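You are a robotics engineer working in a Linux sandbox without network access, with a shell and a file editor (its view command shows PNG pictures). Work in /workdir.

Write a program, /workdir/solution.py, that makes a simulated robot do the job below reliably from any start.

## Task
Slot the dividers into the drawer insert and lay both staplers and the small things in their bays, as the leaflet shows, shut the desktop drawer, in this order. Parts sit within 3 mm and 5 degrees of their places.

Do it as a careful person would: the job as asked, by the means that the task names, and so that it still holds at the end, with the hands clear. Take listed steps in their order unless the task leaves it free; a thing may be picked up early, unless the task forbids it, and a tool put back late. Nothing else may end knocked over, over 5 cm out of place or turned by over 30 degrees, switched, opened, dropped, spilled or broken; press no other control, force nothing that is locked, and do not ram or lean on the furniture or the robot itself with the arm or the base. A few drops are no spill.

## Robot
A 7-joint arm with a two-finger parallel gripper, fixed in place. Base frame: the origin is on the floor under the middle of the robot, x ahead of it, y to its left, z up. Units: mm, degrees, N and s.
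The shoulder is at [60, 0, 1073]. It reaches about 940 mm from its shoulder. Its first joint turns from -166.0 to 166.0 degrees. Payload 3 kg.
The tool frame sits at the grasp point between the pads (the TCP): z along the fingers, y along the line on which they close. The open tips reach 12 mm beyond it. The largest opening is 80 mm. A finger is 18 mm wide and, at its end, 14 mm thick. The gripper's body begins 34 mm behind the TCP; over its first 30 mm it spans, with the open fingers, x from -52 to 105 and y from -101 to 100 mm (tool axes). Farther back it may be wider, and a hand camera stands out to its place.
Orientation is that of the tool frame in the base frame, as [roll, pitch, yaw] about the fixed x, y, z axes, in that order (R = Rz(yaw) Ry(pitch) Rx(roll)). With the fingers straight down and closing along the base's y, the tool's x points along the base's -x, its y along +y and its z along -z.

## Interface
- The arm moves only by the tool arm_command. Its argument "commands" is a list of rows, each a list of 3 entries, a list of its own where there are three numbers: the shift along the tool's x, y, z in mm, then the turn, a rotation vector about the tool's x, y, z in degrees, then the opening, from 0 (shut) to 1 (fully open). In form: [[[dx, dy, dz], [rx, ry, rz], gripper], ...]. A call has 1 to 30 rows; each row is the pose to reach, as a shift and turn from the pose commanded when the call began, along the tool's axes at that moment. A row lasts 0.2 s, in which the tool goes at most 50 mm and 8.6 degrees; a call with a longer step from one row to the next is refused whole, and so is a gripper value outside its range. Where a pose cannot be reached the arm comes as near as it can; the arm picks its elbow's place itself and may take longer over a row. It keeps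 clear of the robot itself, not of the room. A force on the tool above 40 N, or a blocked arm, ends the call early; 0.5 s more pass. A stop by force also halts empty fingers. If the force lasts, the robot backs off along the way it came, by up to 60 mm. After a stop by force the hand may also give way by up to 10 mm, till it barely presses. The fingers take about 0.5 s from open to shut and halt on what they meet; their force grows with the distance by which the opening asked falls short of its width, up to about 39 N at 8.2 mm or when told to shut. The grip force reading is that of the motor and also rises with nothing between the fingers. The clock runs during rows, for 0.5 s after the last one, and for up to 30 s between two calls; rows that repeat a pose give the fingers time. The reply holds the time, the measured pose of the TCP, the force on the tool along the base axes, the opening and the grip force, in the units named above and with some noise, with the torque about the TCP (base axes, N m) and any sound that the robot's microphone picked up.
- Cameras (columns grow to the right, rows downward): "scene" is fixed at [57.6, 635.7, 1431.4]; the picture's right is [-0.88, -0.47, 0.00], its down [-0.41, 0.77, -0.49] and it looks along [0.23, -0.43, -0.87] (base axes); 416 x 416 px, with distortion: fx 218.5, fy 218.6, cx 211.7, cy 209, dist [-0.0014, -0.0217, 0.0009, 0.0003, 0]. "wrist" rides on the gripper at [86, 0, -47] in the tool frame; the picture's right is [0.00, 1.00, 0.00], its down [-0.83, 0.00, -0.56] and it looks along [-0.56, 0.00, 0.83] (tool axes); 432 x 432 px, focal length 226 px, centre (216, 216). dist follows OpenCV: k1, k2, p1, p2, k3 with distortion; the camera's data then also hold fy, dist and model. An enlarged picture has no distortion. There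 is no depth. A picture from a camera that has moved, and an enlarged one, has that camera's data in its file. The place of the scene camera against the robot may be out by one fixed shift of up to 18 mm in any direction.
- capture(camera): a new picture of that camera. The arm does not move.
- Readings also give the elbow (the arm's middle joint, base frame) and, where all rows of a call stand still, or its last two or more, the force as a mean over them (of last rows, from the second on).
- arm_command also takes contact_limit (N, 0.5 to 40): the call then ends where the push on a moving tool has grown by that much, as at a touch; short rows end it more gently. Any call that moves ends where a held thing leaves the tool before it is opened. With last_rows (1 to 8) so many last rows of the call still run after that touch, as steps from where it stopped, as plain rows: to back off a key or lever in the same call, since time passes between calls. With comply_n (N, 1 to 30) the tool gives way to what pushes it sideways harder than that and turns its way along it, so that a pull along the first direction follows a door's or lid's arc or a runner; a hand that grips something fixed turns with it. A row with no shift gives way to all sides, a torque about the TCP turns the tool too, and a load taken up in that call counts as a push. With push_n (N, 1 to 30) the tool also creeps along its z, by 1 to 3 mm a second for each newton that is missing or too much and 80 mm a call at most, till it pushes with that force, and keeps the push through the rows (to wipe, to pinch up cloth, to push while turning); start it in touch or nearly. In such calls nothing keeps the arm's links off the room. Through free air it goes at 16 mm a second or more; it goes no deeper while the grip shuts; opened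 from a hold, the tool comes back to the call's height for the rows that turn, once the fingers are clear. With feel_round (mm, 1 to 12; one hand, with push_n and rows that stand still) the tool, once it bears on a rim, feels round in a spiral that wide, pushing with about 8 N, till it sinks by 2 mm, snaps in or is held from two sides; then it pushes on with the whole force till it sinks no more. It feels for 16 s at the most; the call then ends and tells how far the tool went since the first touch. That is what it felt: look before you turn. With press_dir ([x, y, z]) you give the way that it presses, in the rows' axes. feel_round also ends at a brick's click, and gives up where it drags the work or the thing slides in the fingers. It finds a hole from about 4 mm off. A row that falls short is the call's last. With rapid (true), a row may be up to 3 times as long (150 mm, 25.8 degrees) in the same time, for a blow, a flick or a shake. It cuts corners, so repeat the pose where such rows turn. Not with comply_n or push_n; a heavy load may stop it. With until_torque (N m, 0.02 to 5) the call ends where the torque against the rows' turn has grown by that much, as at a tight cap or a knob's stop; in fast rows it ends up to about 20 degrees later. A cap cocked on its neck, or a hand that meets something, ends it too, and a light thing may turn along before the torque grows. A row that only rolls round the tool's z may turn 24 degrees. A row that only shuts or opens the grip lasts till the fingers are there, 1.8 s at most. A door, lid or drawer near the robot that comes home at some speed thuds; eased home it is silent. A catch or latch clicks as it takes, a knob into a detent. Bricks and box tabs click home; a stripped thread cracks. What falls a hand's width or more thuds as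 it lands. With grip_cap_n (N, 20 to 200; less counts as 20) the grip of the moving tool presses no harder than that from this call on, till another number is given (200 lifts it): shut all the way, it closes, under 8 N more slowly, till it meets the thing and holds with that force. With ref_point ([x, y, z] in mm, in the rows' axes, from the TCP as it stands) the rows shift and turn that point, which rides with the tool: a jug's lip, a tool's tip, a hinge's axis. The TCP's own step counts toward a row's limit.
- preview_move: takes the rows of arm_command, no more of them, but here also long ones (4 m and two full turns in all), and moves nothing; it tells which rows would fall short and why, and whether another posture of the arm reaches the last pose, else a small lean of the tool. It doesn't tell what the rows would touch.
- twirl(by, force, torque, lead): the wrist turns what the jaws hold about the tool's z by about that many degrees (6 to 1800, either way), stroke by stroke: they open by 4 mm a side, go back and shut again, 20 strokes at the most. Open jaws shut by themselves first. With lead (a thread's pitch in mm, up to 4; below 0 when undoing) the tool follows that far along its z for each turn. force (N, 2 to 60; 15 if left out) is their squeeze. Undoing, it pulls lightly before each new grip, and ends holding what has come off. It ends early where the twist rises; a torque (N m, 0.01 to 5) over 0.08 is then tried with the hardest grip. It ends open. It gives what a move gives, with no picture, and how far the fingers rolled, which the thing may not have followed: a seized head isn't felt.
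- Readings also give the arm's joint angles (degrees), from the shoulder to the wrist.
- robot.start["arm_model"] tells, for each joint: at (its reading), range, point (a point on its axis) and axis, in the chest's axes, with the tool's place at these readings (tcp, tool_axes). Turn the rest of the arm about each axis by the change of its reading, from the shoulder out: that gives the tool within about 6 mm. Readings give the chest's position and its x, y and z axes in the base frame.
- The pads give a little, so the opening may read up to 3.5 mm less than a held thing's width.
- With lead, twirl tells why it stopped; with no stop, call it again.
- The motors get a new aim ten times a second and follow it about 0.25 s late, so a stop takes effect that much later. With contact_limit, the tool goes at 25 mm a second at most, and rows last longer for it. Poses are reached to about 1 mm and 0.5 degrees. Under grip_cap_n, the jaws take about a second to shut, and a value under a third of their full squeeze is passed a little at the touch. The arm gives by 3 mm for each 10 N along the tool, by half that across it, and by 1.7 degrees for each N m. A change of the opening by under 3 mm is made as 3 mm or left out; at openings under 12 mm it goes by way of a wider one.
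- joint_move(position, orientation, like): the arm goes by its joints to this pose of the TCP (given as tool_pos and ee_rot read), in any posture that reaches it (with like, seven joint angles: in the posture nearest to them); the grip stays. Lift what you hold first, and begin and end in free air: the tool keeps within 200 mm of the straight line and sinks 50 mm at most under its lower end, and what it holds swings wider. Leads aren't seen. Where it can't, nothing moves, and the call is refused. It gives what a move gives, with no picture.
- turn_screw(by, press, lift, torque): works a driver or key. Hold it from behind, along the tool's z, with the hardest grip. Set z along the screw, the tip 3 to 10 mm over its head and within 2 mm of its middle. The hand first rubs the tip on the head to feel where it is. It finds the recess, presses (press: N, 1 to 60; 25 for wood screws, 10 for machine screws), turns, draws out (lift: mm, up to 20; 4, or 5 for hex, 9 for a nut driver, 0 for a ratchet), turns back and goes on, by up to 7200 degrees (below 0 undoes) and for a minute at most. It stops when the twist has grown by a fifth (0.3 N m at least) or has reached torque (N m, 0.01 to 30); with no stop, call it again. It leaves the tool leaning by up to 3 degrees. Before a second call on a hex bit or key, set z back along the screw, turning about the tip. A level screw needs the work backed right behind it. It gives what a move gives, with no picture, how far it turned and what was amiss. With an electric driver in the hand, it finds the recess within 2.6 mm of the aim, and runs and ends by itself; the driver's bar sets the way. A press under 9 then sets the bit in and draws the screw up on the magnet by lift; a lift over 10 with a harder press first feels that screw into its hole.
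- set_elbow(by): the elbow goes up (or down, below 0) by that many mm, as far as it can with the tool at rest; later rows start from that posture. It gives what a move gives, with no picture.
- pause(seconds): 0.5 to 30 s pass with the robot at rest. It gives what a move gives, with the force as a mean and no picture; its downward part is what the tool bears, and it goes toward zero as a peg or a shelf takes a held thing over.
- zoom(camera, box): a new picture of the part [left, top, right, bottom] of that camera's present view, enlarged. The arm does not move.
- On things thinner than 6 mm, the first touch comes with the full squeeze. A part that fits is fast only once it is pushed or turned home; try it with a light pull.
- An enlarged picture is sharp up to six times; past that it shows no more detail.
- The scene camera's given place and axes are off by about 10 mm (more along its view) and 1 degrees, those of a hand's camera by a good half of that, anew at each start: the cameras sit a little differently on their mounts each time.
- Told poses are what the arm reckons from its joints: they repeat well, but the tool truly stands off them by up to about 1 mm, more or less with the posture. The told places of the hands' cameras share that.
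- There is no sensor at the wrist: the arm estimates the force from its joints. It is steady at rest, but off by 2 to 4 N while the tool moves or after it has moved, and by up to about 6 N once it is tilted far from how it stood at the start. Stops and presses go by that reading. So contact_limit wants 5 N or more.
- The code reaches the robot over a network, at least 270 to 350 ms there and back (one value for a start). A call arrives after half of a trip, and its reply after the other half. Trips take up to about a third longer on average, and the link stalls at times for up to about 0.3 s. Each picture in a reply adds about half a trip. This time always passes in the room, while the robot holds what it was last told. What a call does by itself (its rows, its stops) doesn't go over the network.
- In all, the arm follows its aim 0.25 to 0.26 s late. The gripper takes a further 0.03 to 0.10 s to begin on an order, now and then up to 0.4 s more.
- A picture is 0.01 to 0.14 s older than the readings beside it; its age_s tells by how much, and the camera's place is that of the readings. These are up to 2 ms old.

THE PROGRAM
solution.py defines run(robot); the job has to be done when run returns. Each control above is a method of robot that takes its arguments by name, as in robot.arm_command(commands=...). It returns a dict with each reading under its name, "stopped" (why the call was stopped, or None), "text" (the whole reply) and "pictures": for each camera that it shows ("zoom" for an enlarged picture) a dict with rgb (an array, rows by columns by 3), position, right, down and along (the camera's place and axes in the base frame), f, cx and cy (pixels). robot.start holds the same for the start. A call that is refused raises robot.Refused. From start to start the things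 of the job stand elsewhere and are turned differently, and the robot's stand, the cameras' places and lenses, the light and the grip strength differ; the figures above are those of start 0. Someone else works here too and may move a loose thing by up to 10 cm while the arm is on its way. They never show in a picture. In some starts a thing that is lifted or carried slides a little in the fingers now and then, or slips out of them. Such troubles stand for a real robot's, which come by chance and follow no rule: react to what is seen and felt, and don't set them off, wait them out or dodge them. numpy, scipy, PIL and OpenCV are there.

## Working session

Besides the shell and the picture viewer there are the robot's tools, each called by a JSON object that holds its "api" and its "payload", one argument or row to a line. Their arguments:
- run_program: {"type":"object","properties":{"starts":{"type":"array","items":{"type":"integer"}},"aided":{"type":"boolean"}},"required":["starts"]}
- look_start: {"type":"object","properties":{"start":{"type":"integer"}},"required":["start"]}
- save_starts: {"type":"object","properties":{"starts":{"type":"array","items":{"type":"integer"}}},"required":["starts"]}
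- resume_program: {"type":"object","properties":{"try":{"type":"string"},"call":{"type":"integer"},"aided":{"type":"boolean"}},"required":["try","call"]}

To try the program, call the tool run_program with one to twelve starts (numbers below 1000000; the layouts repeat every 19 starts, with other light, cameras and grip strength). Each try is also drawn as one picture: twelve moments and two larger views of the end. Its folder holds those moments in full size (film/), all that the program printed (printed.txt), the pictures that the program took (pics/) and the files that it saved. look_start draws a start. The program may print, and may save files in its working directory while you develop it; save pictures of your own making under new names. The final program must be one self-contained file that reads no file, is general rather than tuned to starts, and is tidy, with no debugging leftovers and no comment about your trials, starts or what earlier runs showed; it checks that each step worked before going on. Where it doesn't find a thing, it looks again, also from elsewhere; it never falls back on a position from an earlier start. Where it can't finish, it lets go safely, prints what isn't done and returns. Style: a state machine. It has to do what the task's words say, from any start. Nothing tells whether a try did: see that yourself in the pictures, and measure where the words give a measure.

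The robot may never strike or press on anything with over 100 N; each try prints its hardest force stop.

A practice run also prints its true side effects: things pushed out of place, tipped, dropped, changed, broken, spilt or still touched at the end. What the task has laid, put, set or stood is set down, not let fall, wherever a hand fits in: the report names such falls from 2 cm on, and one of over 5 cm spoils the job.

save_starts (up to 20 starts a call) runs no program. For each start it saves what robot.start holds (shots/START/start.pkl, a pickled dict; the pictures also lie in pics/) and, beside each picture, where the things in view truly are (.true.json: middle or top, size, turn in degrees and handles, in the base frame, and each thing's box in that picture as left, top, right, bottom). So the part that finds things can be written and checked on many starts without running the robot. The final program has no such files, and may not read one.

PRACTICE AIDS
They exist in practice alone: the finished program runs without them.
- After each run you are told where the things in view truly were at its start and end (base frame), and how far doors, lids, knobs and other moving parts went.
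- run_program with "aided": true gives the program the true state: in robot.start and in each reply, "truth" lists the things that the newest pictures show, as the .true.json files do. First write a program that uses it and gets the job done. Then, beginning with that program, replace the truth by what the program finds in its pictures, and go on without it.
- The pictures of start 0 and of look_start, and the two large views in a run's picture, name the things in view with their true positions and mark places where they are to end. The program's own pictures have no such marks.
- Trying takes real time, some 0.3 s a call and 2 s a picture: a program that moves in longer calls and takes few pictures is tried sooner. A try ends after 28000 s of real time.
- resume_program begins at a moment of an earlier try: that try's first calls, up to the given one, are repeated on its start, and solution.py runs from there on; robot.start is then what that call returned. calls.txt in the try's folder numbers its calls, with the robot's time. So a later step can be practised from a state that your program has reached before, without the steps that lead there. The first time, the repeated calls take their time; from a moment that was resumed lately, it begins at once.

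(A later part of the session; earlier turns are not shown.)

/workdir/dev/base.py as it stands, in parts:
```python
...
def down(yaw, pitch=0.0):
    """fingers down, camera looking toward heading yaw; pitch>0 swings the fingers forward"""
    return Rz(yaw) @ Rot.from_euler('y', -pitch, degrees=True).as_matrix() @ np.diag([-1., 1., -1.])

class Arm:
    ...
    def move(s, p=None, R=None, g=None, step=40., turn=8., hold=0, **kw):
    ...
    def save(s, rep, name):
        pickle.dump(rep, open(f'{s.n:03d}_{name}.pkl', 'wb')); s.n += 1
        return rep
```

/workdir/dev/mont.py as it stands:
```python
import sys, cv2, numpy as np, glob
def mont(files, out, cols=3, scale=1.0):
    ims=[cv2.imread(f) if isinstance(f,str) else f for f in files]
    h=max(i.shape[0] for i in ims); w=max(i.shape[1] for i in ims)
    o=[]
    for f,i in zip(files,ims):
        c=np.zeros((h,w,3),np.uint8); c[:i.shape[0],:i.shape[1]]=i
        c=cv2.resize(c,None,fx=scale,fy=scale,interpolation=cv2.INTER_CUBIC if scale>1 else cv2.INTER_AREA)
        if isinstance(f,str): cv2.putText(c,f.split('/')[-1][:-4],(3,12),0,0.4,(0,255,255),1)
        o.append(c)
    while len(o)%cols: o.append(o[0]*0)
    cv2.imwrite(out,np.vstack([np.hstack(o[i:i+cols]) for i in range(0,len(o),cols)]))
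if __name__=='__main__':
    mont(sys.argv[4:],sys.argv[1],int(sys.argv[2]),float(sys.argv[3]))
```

View /workdir/tmp/a.png

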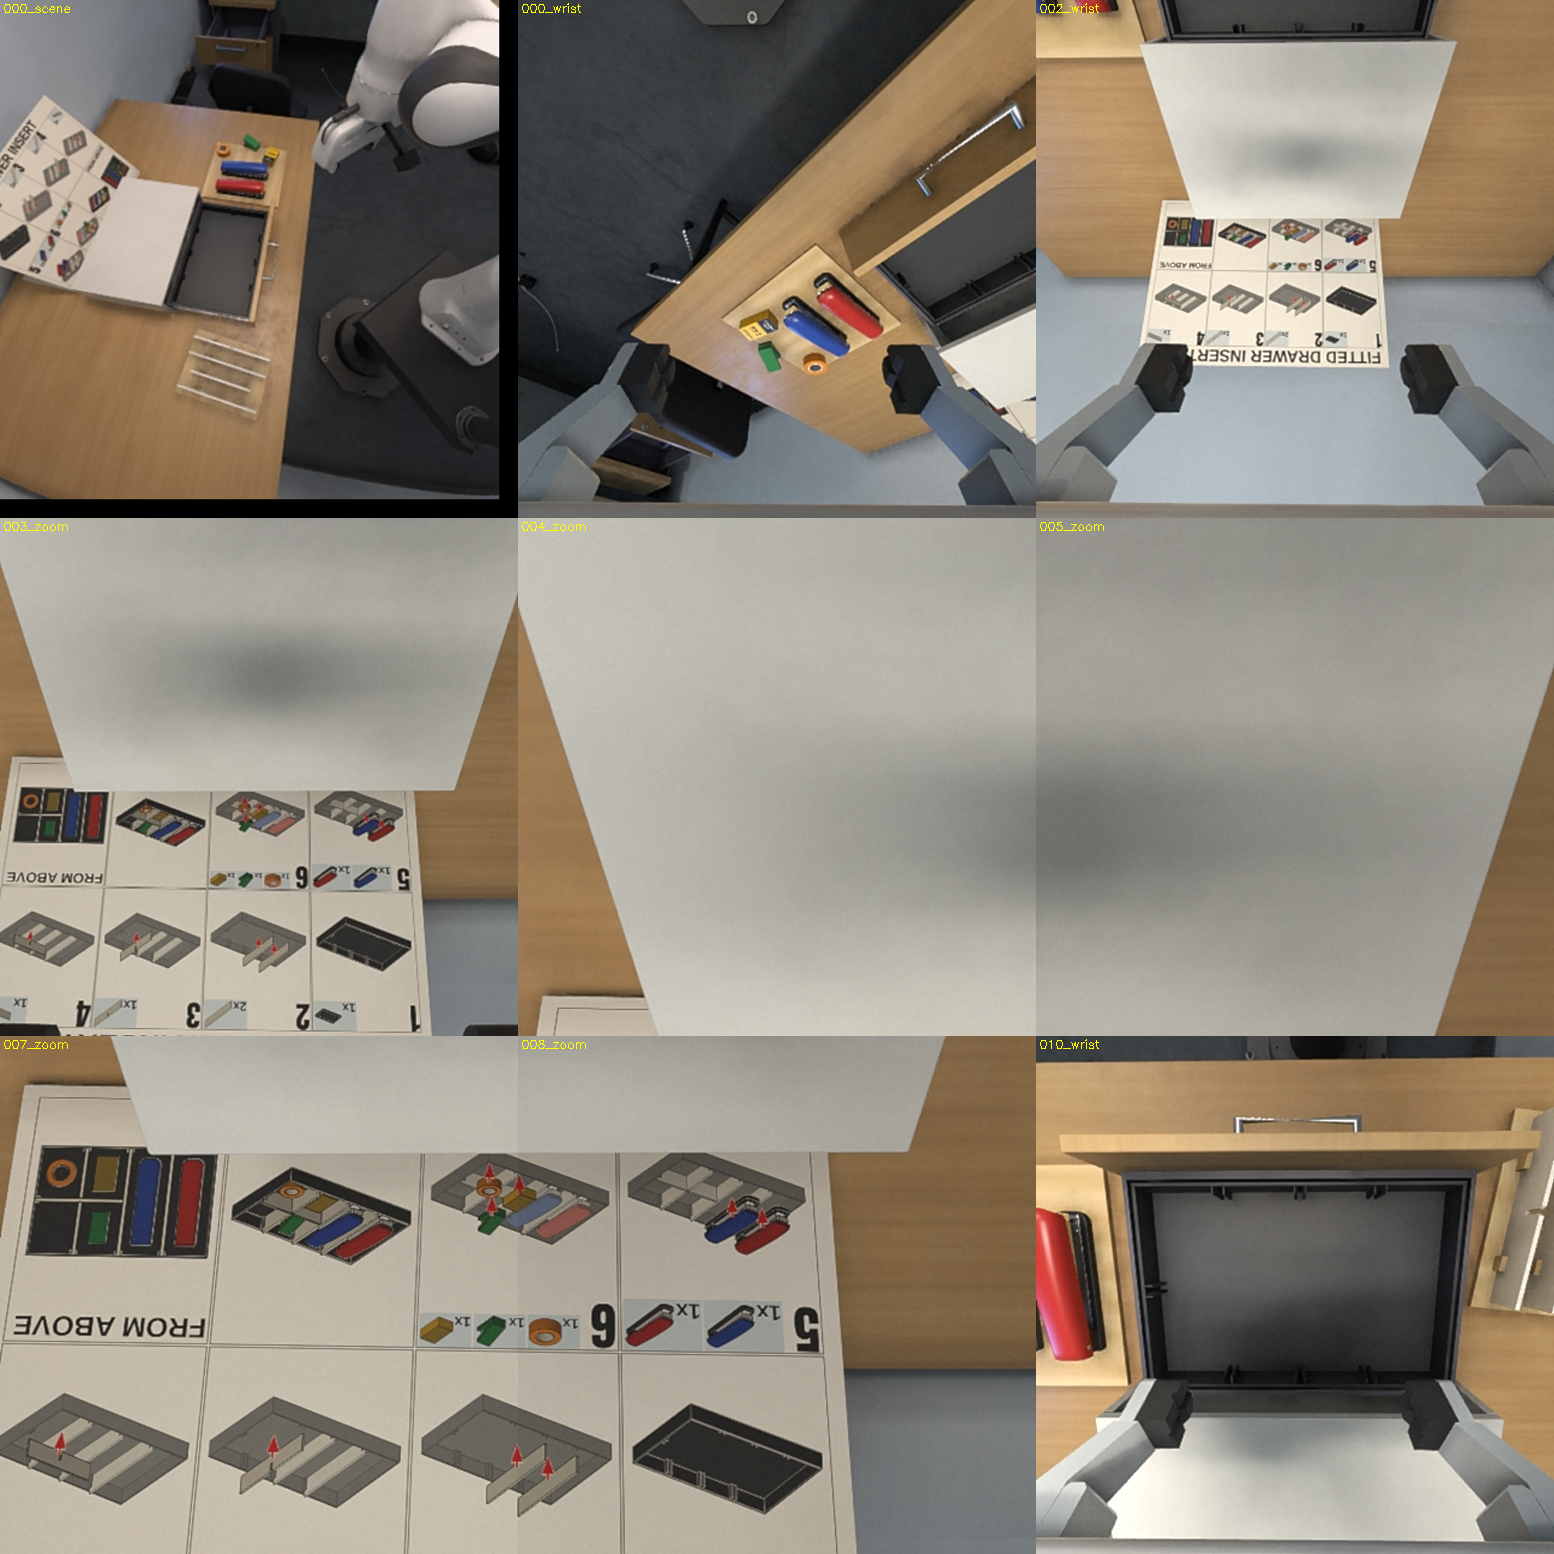

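```bash
cd /workdir; python3 dev/mont.py tmp/a.png 3 1.2 $(ls runs/003_start3/pics/*.png | sed -n 10,18p)
```

```text
(no output)
```

View /workdir/tmp/a.png

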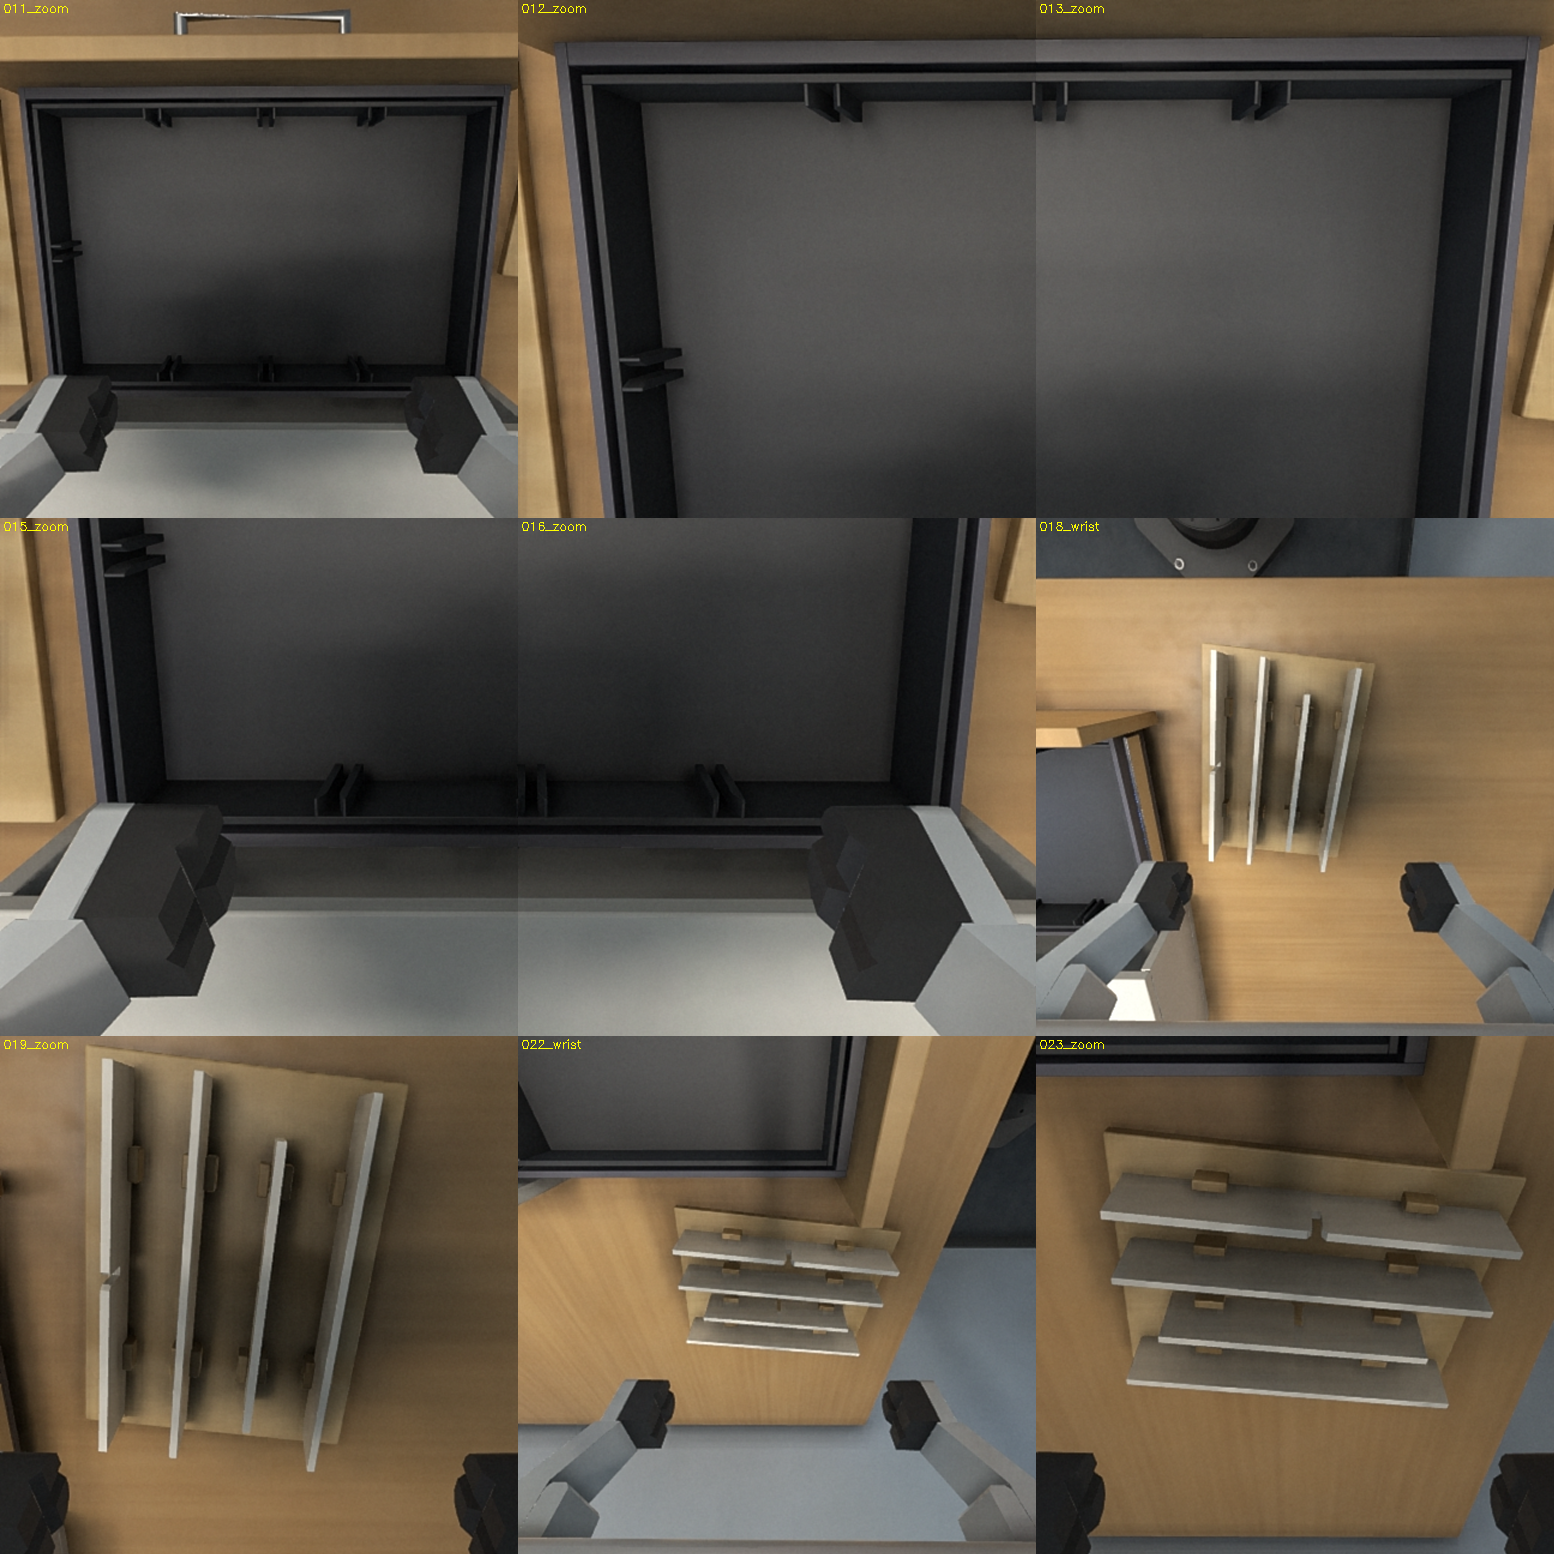

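View /workdir/runs/003_start3/film.png

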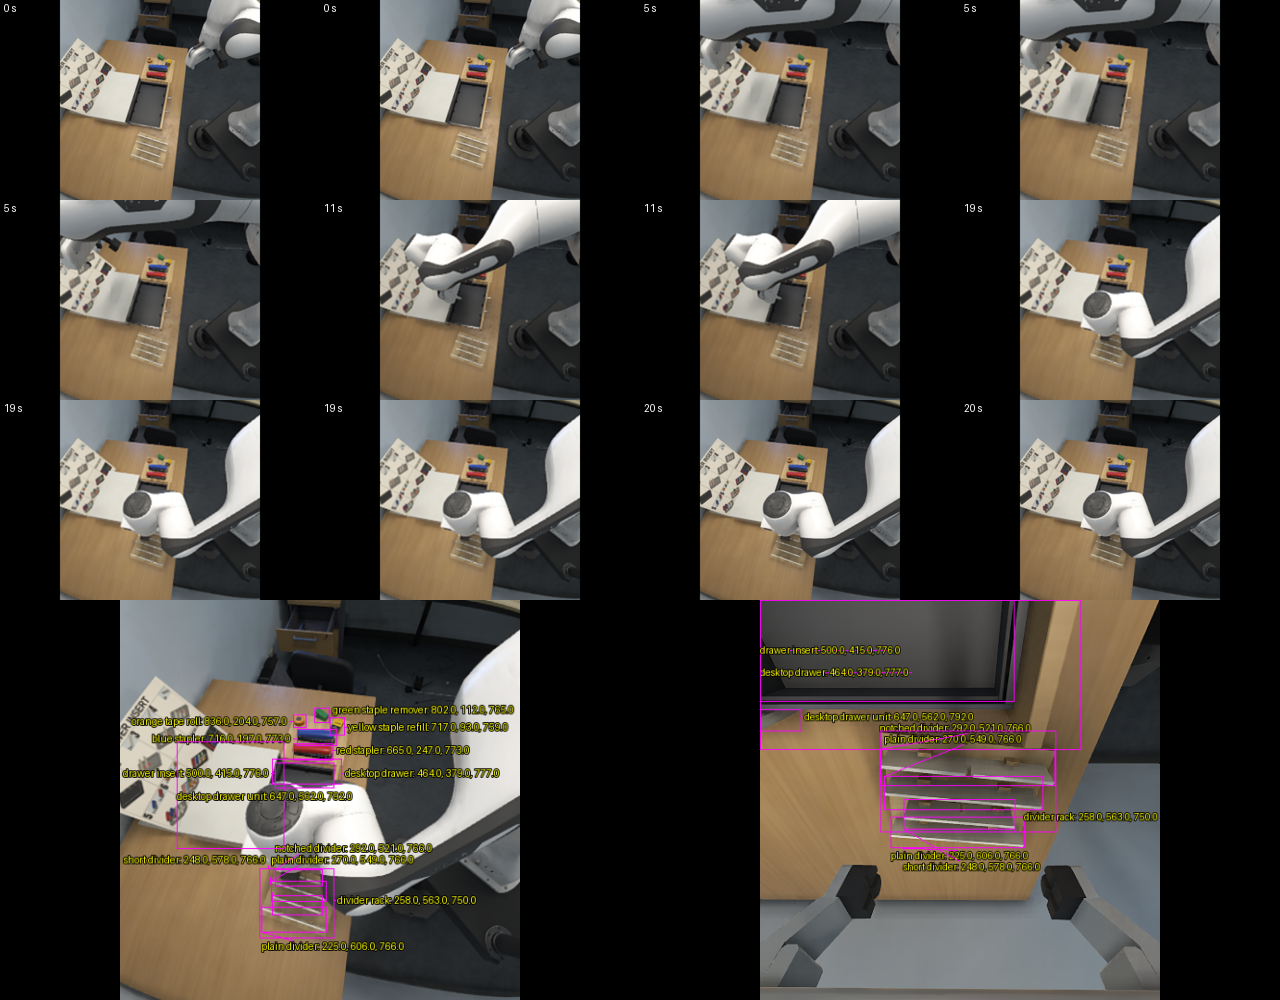

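```bash
cd /workdir; cat >> dev/base.py <<'EOF'

Z = np.array([0,0,1.])
CAM_T = np.array([86.2,0,-46.5]); CAM_R = np.array([[0,1,0],[-0.826,0,-0.5636],[-0.5636,0,0.826]]).T
def truth(rep):
    t = rep['truth']; t = t if isinstance(t, list) else t['things']
    T = {}
    for x in t:
        n = x['name']
        T[n+'2' if n in T else n] = x
    return T
def hd(a): return np.array([math.cos(math.radians(a)), math.sin(math.radians(a)), 0])
def cam_at(a, pos, yaw, pitch):
    R = down(yaw, pitch)
    p = np.array(pos) - R @ CAM_T
    y0 = getattr(a, 'yaw', None)
    if y0 is None: y0 = math.degrees(math.atan2(-a.R[1,0], -a.R[0,0]))
    n = int(abs(yaw-y0)//150)+1
    p0 = a.p.copy()
    for i in range(1, n):
        a.move(p0+(p-p0)*i/n+Z*30, down(y0+(yaw-y0)*i/n, 0))
    a.yaw = yaw
    r = a.move(p, R, hold=3)
    e = np.array(r['tool_pos'])-p
    if np.linalg.norm(e) > 2: print('short', e, r['joint angles'])
    return r
def zoom_on(a, target, radius, name):
    pc = (a.R@CAM_R).T @ (np.array(target) - a.p - a.R@CAM_T)
    c = 216 + 225.9*pc[:2]/pc[2]; h = min(216,max(36, 225.9*radius/pc[2]))
    c = np.clip(c, h, 432-h)
    return a.save(a.r.zoom(camera='wrist', box=[int(c[0]-h), int(c[1]-h), int(c[0]-h)+int(2*h), int(c[1]-h)+int(2*h)]), name)
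EOF
cat dev/base.py > solution.py; cat >> solution.py <<'EOF'

def run(robot):
    a = Arm(robot)
    T = truth(robot.start)
    dr = T['desktop drawer']
    u = -np.array(dr['axis']); u /= np.linalg.norm(u); yaw = math.degrees(math.atan2(u[1], u[0])); v = np.cross(Z,u)
    c = np.array(dr['centre']) + 51*u
    cam_at(a, c + 170*u + Z*370, yaw, 15)
    a.save(robot.capture(camera='wrist'), 'leaf')
    for y in (105,175):
        for x in (85,150,215,280):
            a.save(robot.zoom(camera='wrist', box=[x-10,y-10,x+75,y+75]), 'leafz')
    for dy, pitch, back, h, side in ((0,-30,20,250,0),(0,0,150,200,0),(0,-15,60,200,100),(0,-15,60,200,-100),(-90,-10,100,230,0),(90,-10,100,230,0),(90,10,260,190,0),(180,-25,30,250,0),(180,0,100,230,0),(0,5,330,150,0)):
        cam_at(a, c - back*hd(yaw+dy) + Z*h + side*v, yaw+dy, pitch)
        a.save(robot.capture(camera='wrist'), 'ins')
        for du in (-50,50):
            for dv in (-75,75):
                zoom_on(a, c+du*u+dv*v, 95, 'insz')
    for name, rad in (('red stapler',85),('yellow staple refill',42),('green staple remover',40),('orange tape roll',35)):
        t = np.array(T[name]['centre']); ty = (T[name]['yaw']+90) % 90
        cam_at(a, t + Z*190, ty, -30)
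        a.save(robot.capture(camera='wrist'), name.split()[0])
        zoom_on(a, t, rad, name.split()[0]+'z')
        for dy in (-90,0,90,180):
            hh = ty+dy
            if hh > 205: hh = 200
            cam_at(a, t + Z*170 - hd(hh)*(230 if abs(hh-15)<100 else 150), hh, 5 if abs(hh-15)<100 else -5)
            zoom_on(a, t, rad, name.split()[0]+'z')
    cam_at(a, c - 150*u + Z*300, yaw, 0)
    for g in (1,0.6,0.3,0.05):
        a.move(g=g, hold=4)
        a.save(robot.capture(camera='wrist'), 'fing')
    a.save(robot.capture(camera='scene'), 'scene')
EOF
```

```text
(no output)
```

{"api": "run_program", "payload": {
  "starts": [1],
  "aided": true
}}

```text
start 1: the program ran to its end; ended at 175 s after 129 calls; force stops 0; side effects: none; picture: runs/004_start1/film.png
truly, at the start (base frame, mm): plain divider middle [76.0, 671.0, 766.0], turned -41.0 degrees; plain divider middle [130.0, 623.0, 766.0], turned -41.0 degrees; notched divider middle [157.0, 599.0, 766.0], turned -41.0 degrees; short divider middle [104.0, 648.0, 766.0], turned -41.0 degrees; red stapler middle [523.0, 318.0, 773.0], turned 135.0 degrees; blue stapler middle [574.0, 267.0, 773.0], turned 135.0 degrees; yellow staple refill middle [556.0, 122.0, 759.0], turned 83.0 degrees; green staple remover middle [633.0, 213.0, 765.0], turned -45.0 degrees; orange tape roll middle [682.0, 142.0, 749.0], turned 109.0 degrees; desktop drawer middle [322.0, 450.0, 777.0], slid to 200.0 (shut 0.0, open 200.0); stationery board middle [580.0, 262.0, 744.0], turned -45.0 degrees
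truly, at the end (base frame, mm): plain divider middle [76.0, 671.0, 766.0], turned -41.0 degrees; plain divider middle [130.0, 623.0, 766.0], turned -41.0 degrees; notched divider middle [157.0, 599.0, 766.0], turned -41.0 degrees; short divider middle [104.0, 648.0, 766.0], turned -41.0 degrees; red stapler middle [523.0, 318.0, 773.0], turned 135.0 degrees; blue stapler middle [574.0, 267.0, 773.0], turned 135.0 degrees; yellow staple refill middle [556.0, 122.0, 759.0], turned 83.0 degrees; green staple remover middle [633.0, 213.0, 765.0], turned -45.0 degrees; orange tape roll middle [682.0, 142.0, 749.0], turned 109.0 degrees; desktop drawer middle [322.0, 450.0, 777.0], slid to 200.0 (shut 0.0, open 200.0); drawer insert middle [359.0, 486.0, 776.0], turned -45.0 degrees; desktop drawer unit middle [506.0, 633.0, 792.0], turned -45.0 degrees; divider rack middle [117.0, 635.0, 750.0], turned -41.0 degrees; stationery board middle [580.0, 262.0, 744.0], turned -45.0 degrees
truly, parts that move: desktop drawer slides from 0 (shut) to 200 (open) mm: 200 at the start, 200 to 200 on the way, 200 at the end
 [21.3, 23.6, 28.3, 112.8, -10.7, 61.9, 11.2]
short [-5.66873235 -8.85615933 -1.03796657] [35.1, 12.4, 24.2, 124.8, 7.2, 41.7, 99.0]
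short [-5.85615933 -9.36873235 -1.13796657] [23.2, 14.5, 36.4, 122.3, -23.7, 51.2, -59.6]
short [ -7.57397855 -10.95091313  -1.5749124 ] [2.4, 12.9, 37.0, 127.1, 3.2, 43.7, -98.0]
short [-6.22971424 -9.22971424 -1.22699374] [11.9, 4.0, 43.8, 143.5, -38.4, 11.7, -133.1]
short [-6.02051942 -9.22051942 -1.2       ] [9.7, 18.4, 50.4, 120.0, -18.6, 49.6, -153.5]
short [-7.4035909  -7.4035909  -0.58977156] [18.7, -28.4, 64.0, 167.9, 49.4, 30.4, -8.3]
short [ -7.54627129 -11.54627129  -1.92981872] [4.3, 49.7, 43.0, 84.4, -30.9, 90.0, 9.7]
short [ -6.75182318 -10.14817682  -1.68977156] [12.5, 17.0, 37.1, 127.5, -22.7, 41.6, 111.6]
short [-8.85182318 -9.65182318 -0.98977156] [-2.0, -7.5, 34.2, 156.6, 12.3, 25.6, -22.9]
short [ -8.41107708 -11.38892292  -1.66412151] [-6.8, 21.9, 34.9, 124.0, -27.5, 39.6, -86.7]
short [ -7.86895617 -12.21919299  -1.56412151] [-10.8, 32.9, 45.4, 114.7, -36.8, 41.9, -142.7]
short [ -9.66425363 -11.91825164  -1.62981872] [7.6, 23.5, 18.5, 119.9, -37.0, 61.8, -31.5]
short [ -9.76882487 -10.37088179  -0.78977156] [4.5, -10.6, 17.7, 164.2, 2.2, 21.8, 27.9]
short [-12.22911821 -11.56882487  -1.38977156] [0.5, 5.0, -4.6, 143.6, 10.4, 31.6, -95.1]
short [-10.47255002 -12.79085566  -1.66412151] [1.9, 18.4, 8.3, 128.1, -8.4, 29.3, -155.5]
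short [-10.56895617 -13.01919299  -1.46412151] [-2.3, 19.2, 15.3, 127.7, -9.5, 29.2, -179.1]
short [ -9.44627129 -13.04627129  -2.02981872] [32.2, 49.6, -11.2, 72.0, -2.2, 87.2, -20.8]
short [ -7.85182318 -11.04817682  -1.78977156] [57.9, 17.2, -24.1, 126.8, 3.4, 36.9, 78.0]
short [-11.25182318 -11.25182318  -0.98977156] [31.5, 4.2, -18.8, 145.1, 8.2, 27.0, -38.8]
short [-10.01107708 -13.58892292  -2.36412151] [22.6, 27.6, -8.4, 111.3, -0.8, 39.3, -118.3]
short [ -8.96895617 -13.51919299  -2.36412151] [12.9, 32.0, 7.2, 104.5, -5.9, 39.1, -176.1]
short [-10.30096887 -13.63465562  -2.62981872] [25.5, 64.4, -24.9, 50.5, 17.3, 98.6, -12.4]
short [ -8.59595124 -12.54377448  -2.18977156] [67.6, 38.0, -45.5, 108.7, 29.5, 47.5, 79.3]
short [-11.05622552 -11.29595124  -1.28977156] [48.4, 9.9, -36.7, 143.1, 15.0, 25.0, -19.2]
short [-12.00404876 -14.25622552  -1.98977156] [15.2, 34.3, -18.7, 100.7, 20.1, 49.9, -122.2]
short [ -9.86617419 -14.2974839   -2.36412151] [13.3, 37.4, -1.0, 97.5, 1.9, 40.3, -187.1]
short [-6.3490332 -8.1490332 -1.6      ] [52.3, -5.5, 7.9, 131.5, 1.1, 54.2, 15.2]
```

```bash
cd /workdir; ls runs; cat > dev/ld.py <<'EOF'
import pickle, glob, numpy as np, cv2, sys
sys.path.insert(0,'/workdir/dev')
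from mont import mont
def load(run, pat='*'):
    out=[]
    for f in sorted(glob.glob(f'/workdir/runs/{run}*/[0-9]*_{pat}.pkl')):
        r=pickle.load(open(f,'rb')); p=dict(list(r['pictures'].values())[0]); p['rep']=r; p['name']=f.split('/')[-1][:-4]; out.append(p)
    return out
def bgr(p, flip=False, label=True):
    im=np.ascontiguousarray(p['rgb'][::-1,::-1,::-1] if flip else p['rgb'][:,:,::-1])
    if label: cv2.putText(im,p['name'],(3,12),0,0.4,(0,255,255),1)
    return im
EOF
python3 -c "
from dev.ld import *
P=load('004','leaf*'); mont([bgr(p,True) for p in P[::-1]],'tmp/a.png',3,1.2)"
```

```text
002_start1
003_start3
004_start1
```

View /workdir/tmp/a.png

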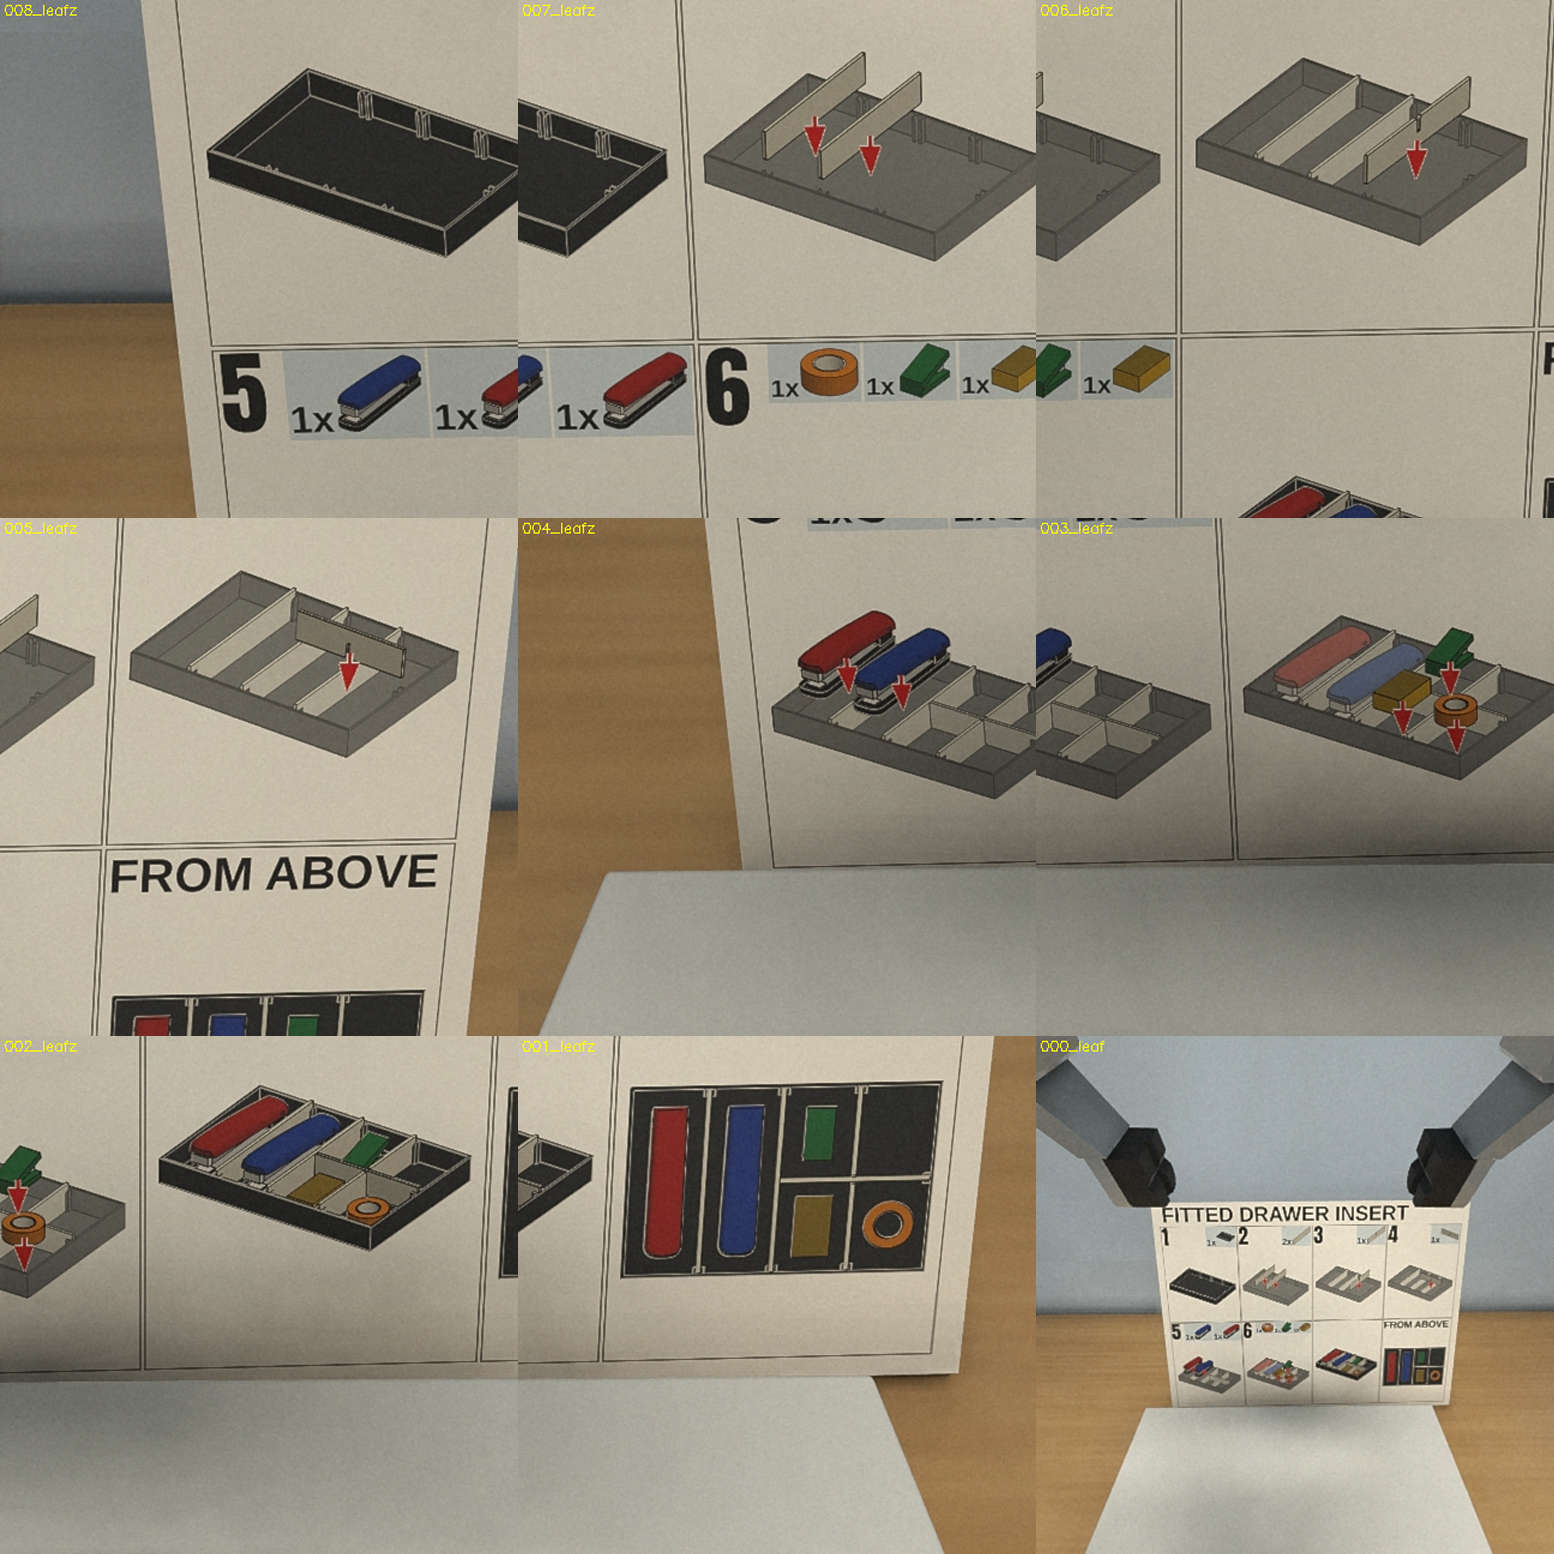

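```bash
cd /workdir; head -c 600 runs/004_start1/printed.txt; python3 -c "
from dev.ld import *
P=load('004','redz')+load('004','greenz'); mont([bgr(p,True) for p in P[:4]+P[5:9]]+[bgr(p,True) for p in load('004','yellowz')[:2]+load('004','orangez')[:2]],'tmp/a.png',4,1.0)"
```

```text
short [ -3.35638418 -10.65638418  -2.29465077] [49.5, 56.4, 16.8, 28.9, -17.4, 81.2, 13.4]
short [-5.66658151 -9.56658151 -1.32981872] [33.8, 36.6, 27.9, 87.4, -7.7, 89.0, 19.0]
short [-6.3490332 -8.7490332 -0.7      ] [27.7, 4.7, 32.4, 136.8, -3.6, 39.6, 18.5]
short [-4.69096512 -9.11232135 -1.47424739] [38.4, 31.5, 31.2, 102.5, -10.6, 64.4, 29.2]
short [ -6.61232135 -10.29096512  -1.37424739] [21.3, 23.6, 28.3, 112.8, -10.7, 61.9, 11.2]
short [-5.66873235 -8.85615933 -1.03796657] [35.1, 12.4, 24.2, 124.8, 7.2, 41.7, 99.0]
short [-5.85615933 -9.36873235 -1.13796657] [23.2, 14.5, 36.4, 122.3, 
```

View /workdir/tmp/a.png

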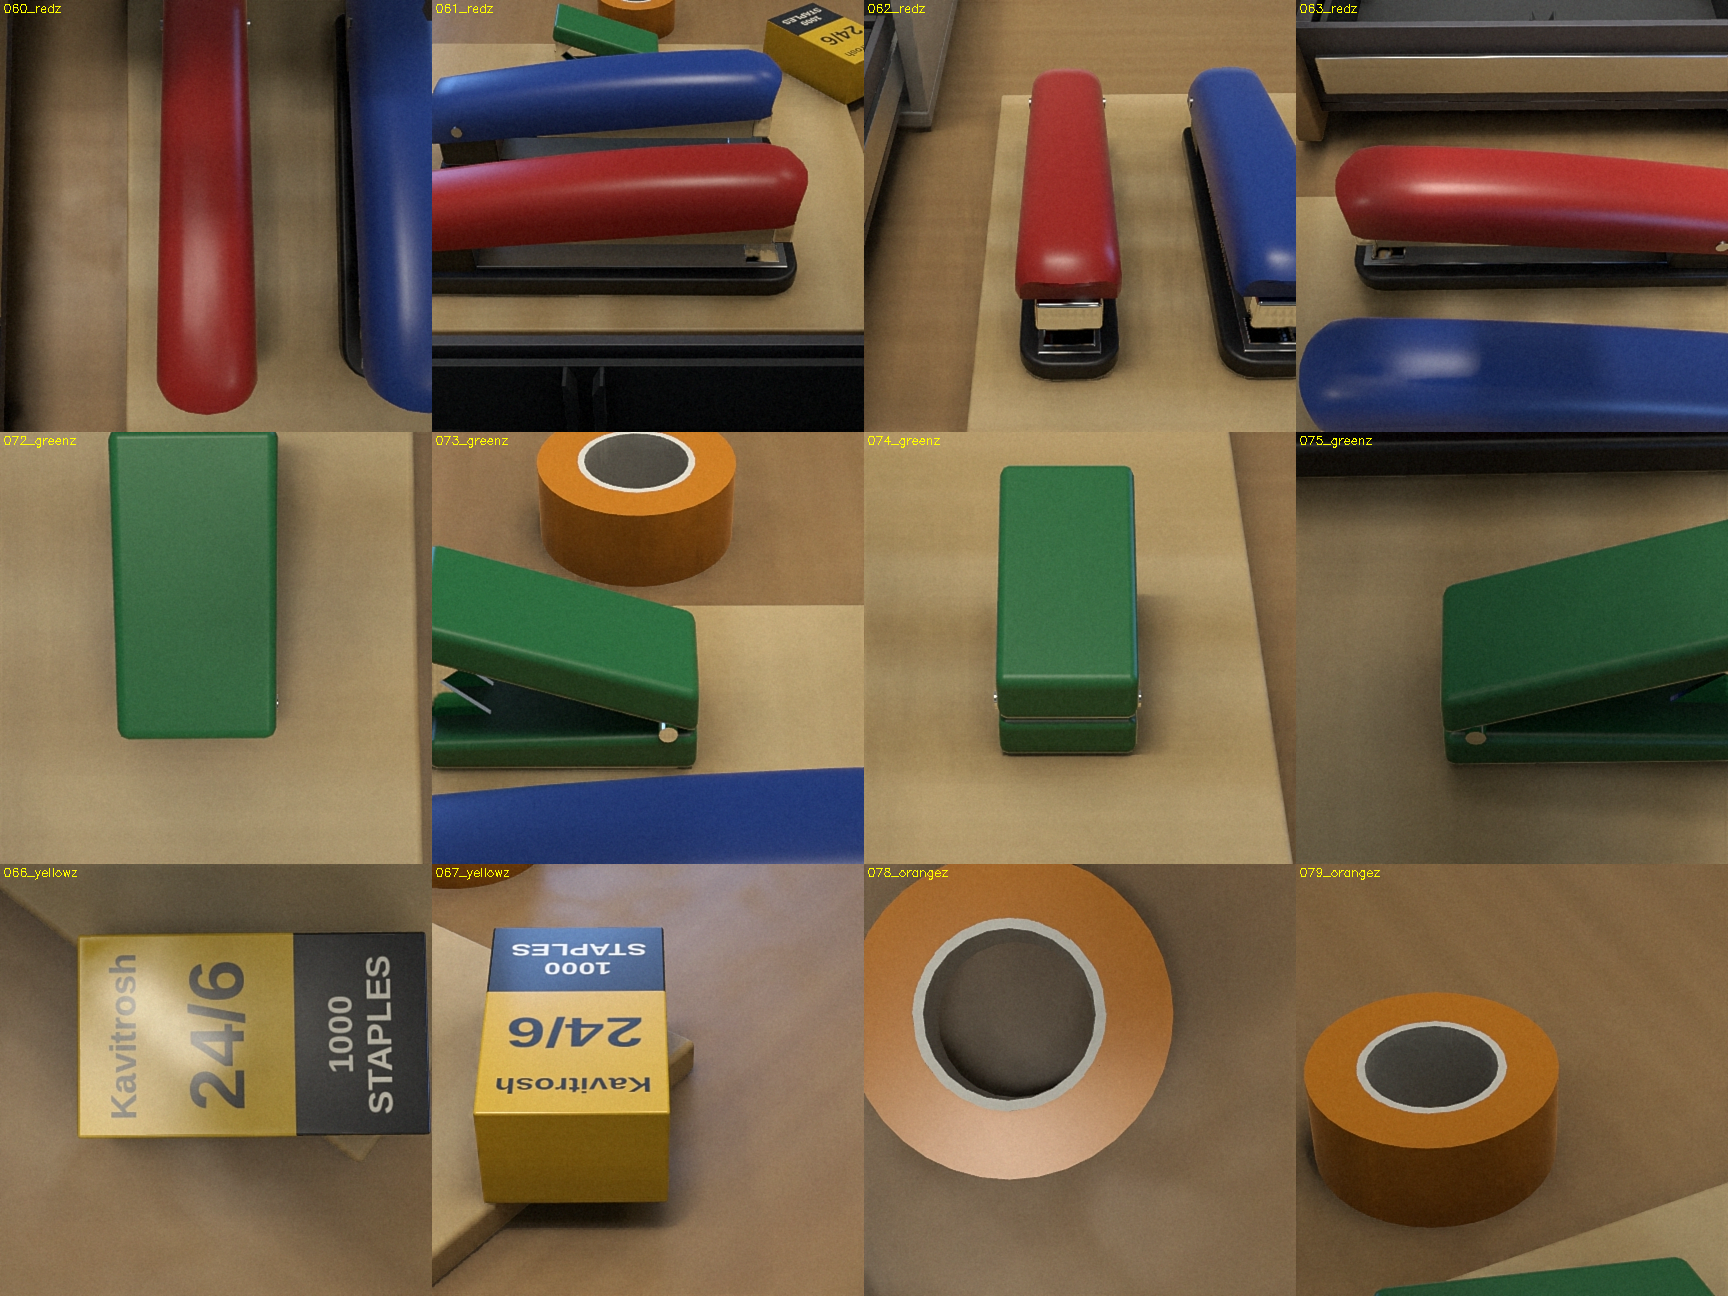

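```bash
cd /workdir; cat > dev/ba.py <<'EOF'
from ld import *
from scipy.optimize import least_squares
from scipy.spatial.transform import Rotation as Rot
def camRT(p, d=np.zeros(7)):
    R=np.array([p['right'],p['down'],p['along']]).T
    U,_,Vt=np.linalg.svd(R); R=U@Vt
    return R@Rot.from_rotvec(d[3:6],degrees=True).as_matrix(), np.array(p['position'])+R@d[:3]
def rays(p,uv,d=np.zeros(7)):
    R,t=camRT(p,d); f=p['f']*(1+d[6]/100)
    r=np.c_[(uv[:,0]+0.5-p['cx'])/f,(uv[:,1]+0.5-p['cy'])/f,np.ones(len(uv))]@R.T
    return t,r/np.linalg.norm(r,axis=1)[:,None]
def proj(p,X,d=np.zeros(7)):
    R,t=camRT(p,d); f=p['f']*(1+d[6]/100); c=(X-t)@R
    return np.c_[c[:,0]/c[:,2]*f+p['cx']-0.5,c[:,1]/c[:,2]*f+p['cy']-0.5]
def gap(p,q,a,b,d):
    t1,r1=rays(p,a,d); t2,r2=rays(q,b,d)
    n=np.cross(r1,r2); nn=np.linalg.norm(n,axis=1)
    s=(np.cross(t2-t1,r2)*n).sum(1)/nn**2
    return n@(t2-t1)/nn, t1+r1*s[:,None], nn
def ortho(p,d,o,ex,ey,w,h,s):
    g=np.stack(np.meshgrid(np.arange(w),np.arange(h)),-1).reshape(-1,2)
    X=o+np.outer(g[:,0]*s,ex)+np.outer(g[:,1]*s,ey)
    uv=proj(p,X,d).astype(np.float32).reshape(h,w,2)
    return cv2.remap(p['rgb'],uv[...,0],uv[...,1],cv2.INTER_CUBIC)
EOF
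cd dev; python3 -c "
from ba import *
P=load('004','ins')
def g(p):
    im=bgr(p,False); return (255*(im/255.)**0.6).astype(np.uint8)
mont([g(p) for p in P]+[bgr(p) for p in load('004','fing')[1:4:2]],'../tmp/a.png',4,1.0)
p=load('004','leafz')[0]
im=p['rgb'][::-1,::-1,::-1]
gr=cv2.cvtColor(np.ascontiguousarray(im),cv2.COLOR_BGR2GRAY)
m=(gr<95).astype(np.uint8); m=cv2.morphologyEx(m,cv2.MORPH_CLOSE,np.ones((5,5)))
c=max(cv2.findContours(cv2.morphologyEx(m,cv2.MORPH_OPEN,np.ones((7,7))),cv2.RETR_EXTERNAL,cv2.CHAIN_APPROX_NONE)[0],key=cv2.contourArea)
q=cv2.approxPolyDP(cv2.convexHull(c),8,True)[:,0]; print(q)
q=q[np.argsort(np.arctan2(*(q-q.mean(0)).T[::-1]))]
H=cv2.getPerspectiveTransform(np.float32(q),np.float32([[0,0],[292,0],[292,192],[0,192]])*4+20)
o=cv2.warpPerspective(np.ascontiguousarray(im),H,(292*4+40,192*4+40),flags=cv2.INTER_CUBIC)
hsv=cv2.cvtColor(o,cv2.COLOR_BGR2HSV)
n,l,st,ce=cv2.connectedComponentsWithStats(cv2.morphologyEx(((hsv[...,1]>120)&(hsv[...,2]>55)).astype(np.uint8),cv2.MORPH_OPEN,np.ones((7,7))))
for s in st[1:]:
    if s[4]>2000: print([(s[0]-20)/4-146,(s[0]+s[2]-20)/4-146],[96-(s[1]-20)/4,96-(s[1]+s[3]-20)/4], 'c',(s[0]+s[2]/2-20)/4-146,96-(s[1]+s[3]/2-20)/4)
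cv2.imwrite('../tmp/b.png',o)
"
```

```text
[[352  38]
 [337 195]
 [ 86 200]
 [ 94  43]]
[np.float64(-124.5), np.float64(-90.75)] [np.float64(75.25), np.float64(-75.75)] c -107.625 -0.25
[np.float64(-51.25), np.float64(-20.5)] [np.float64(74.25), np.float64(-73.5)] c -35.875 0.375
[np.float64(18.0), np.float64(52.75)] [np.float64(-17.75), np.float64(-79.0)] c 35.375 -48.375
[np.float64(85.0), np.float64(133.0)] [np.float64(-24.25), np.float64(-72.5)] c 109.0 -48.375
```

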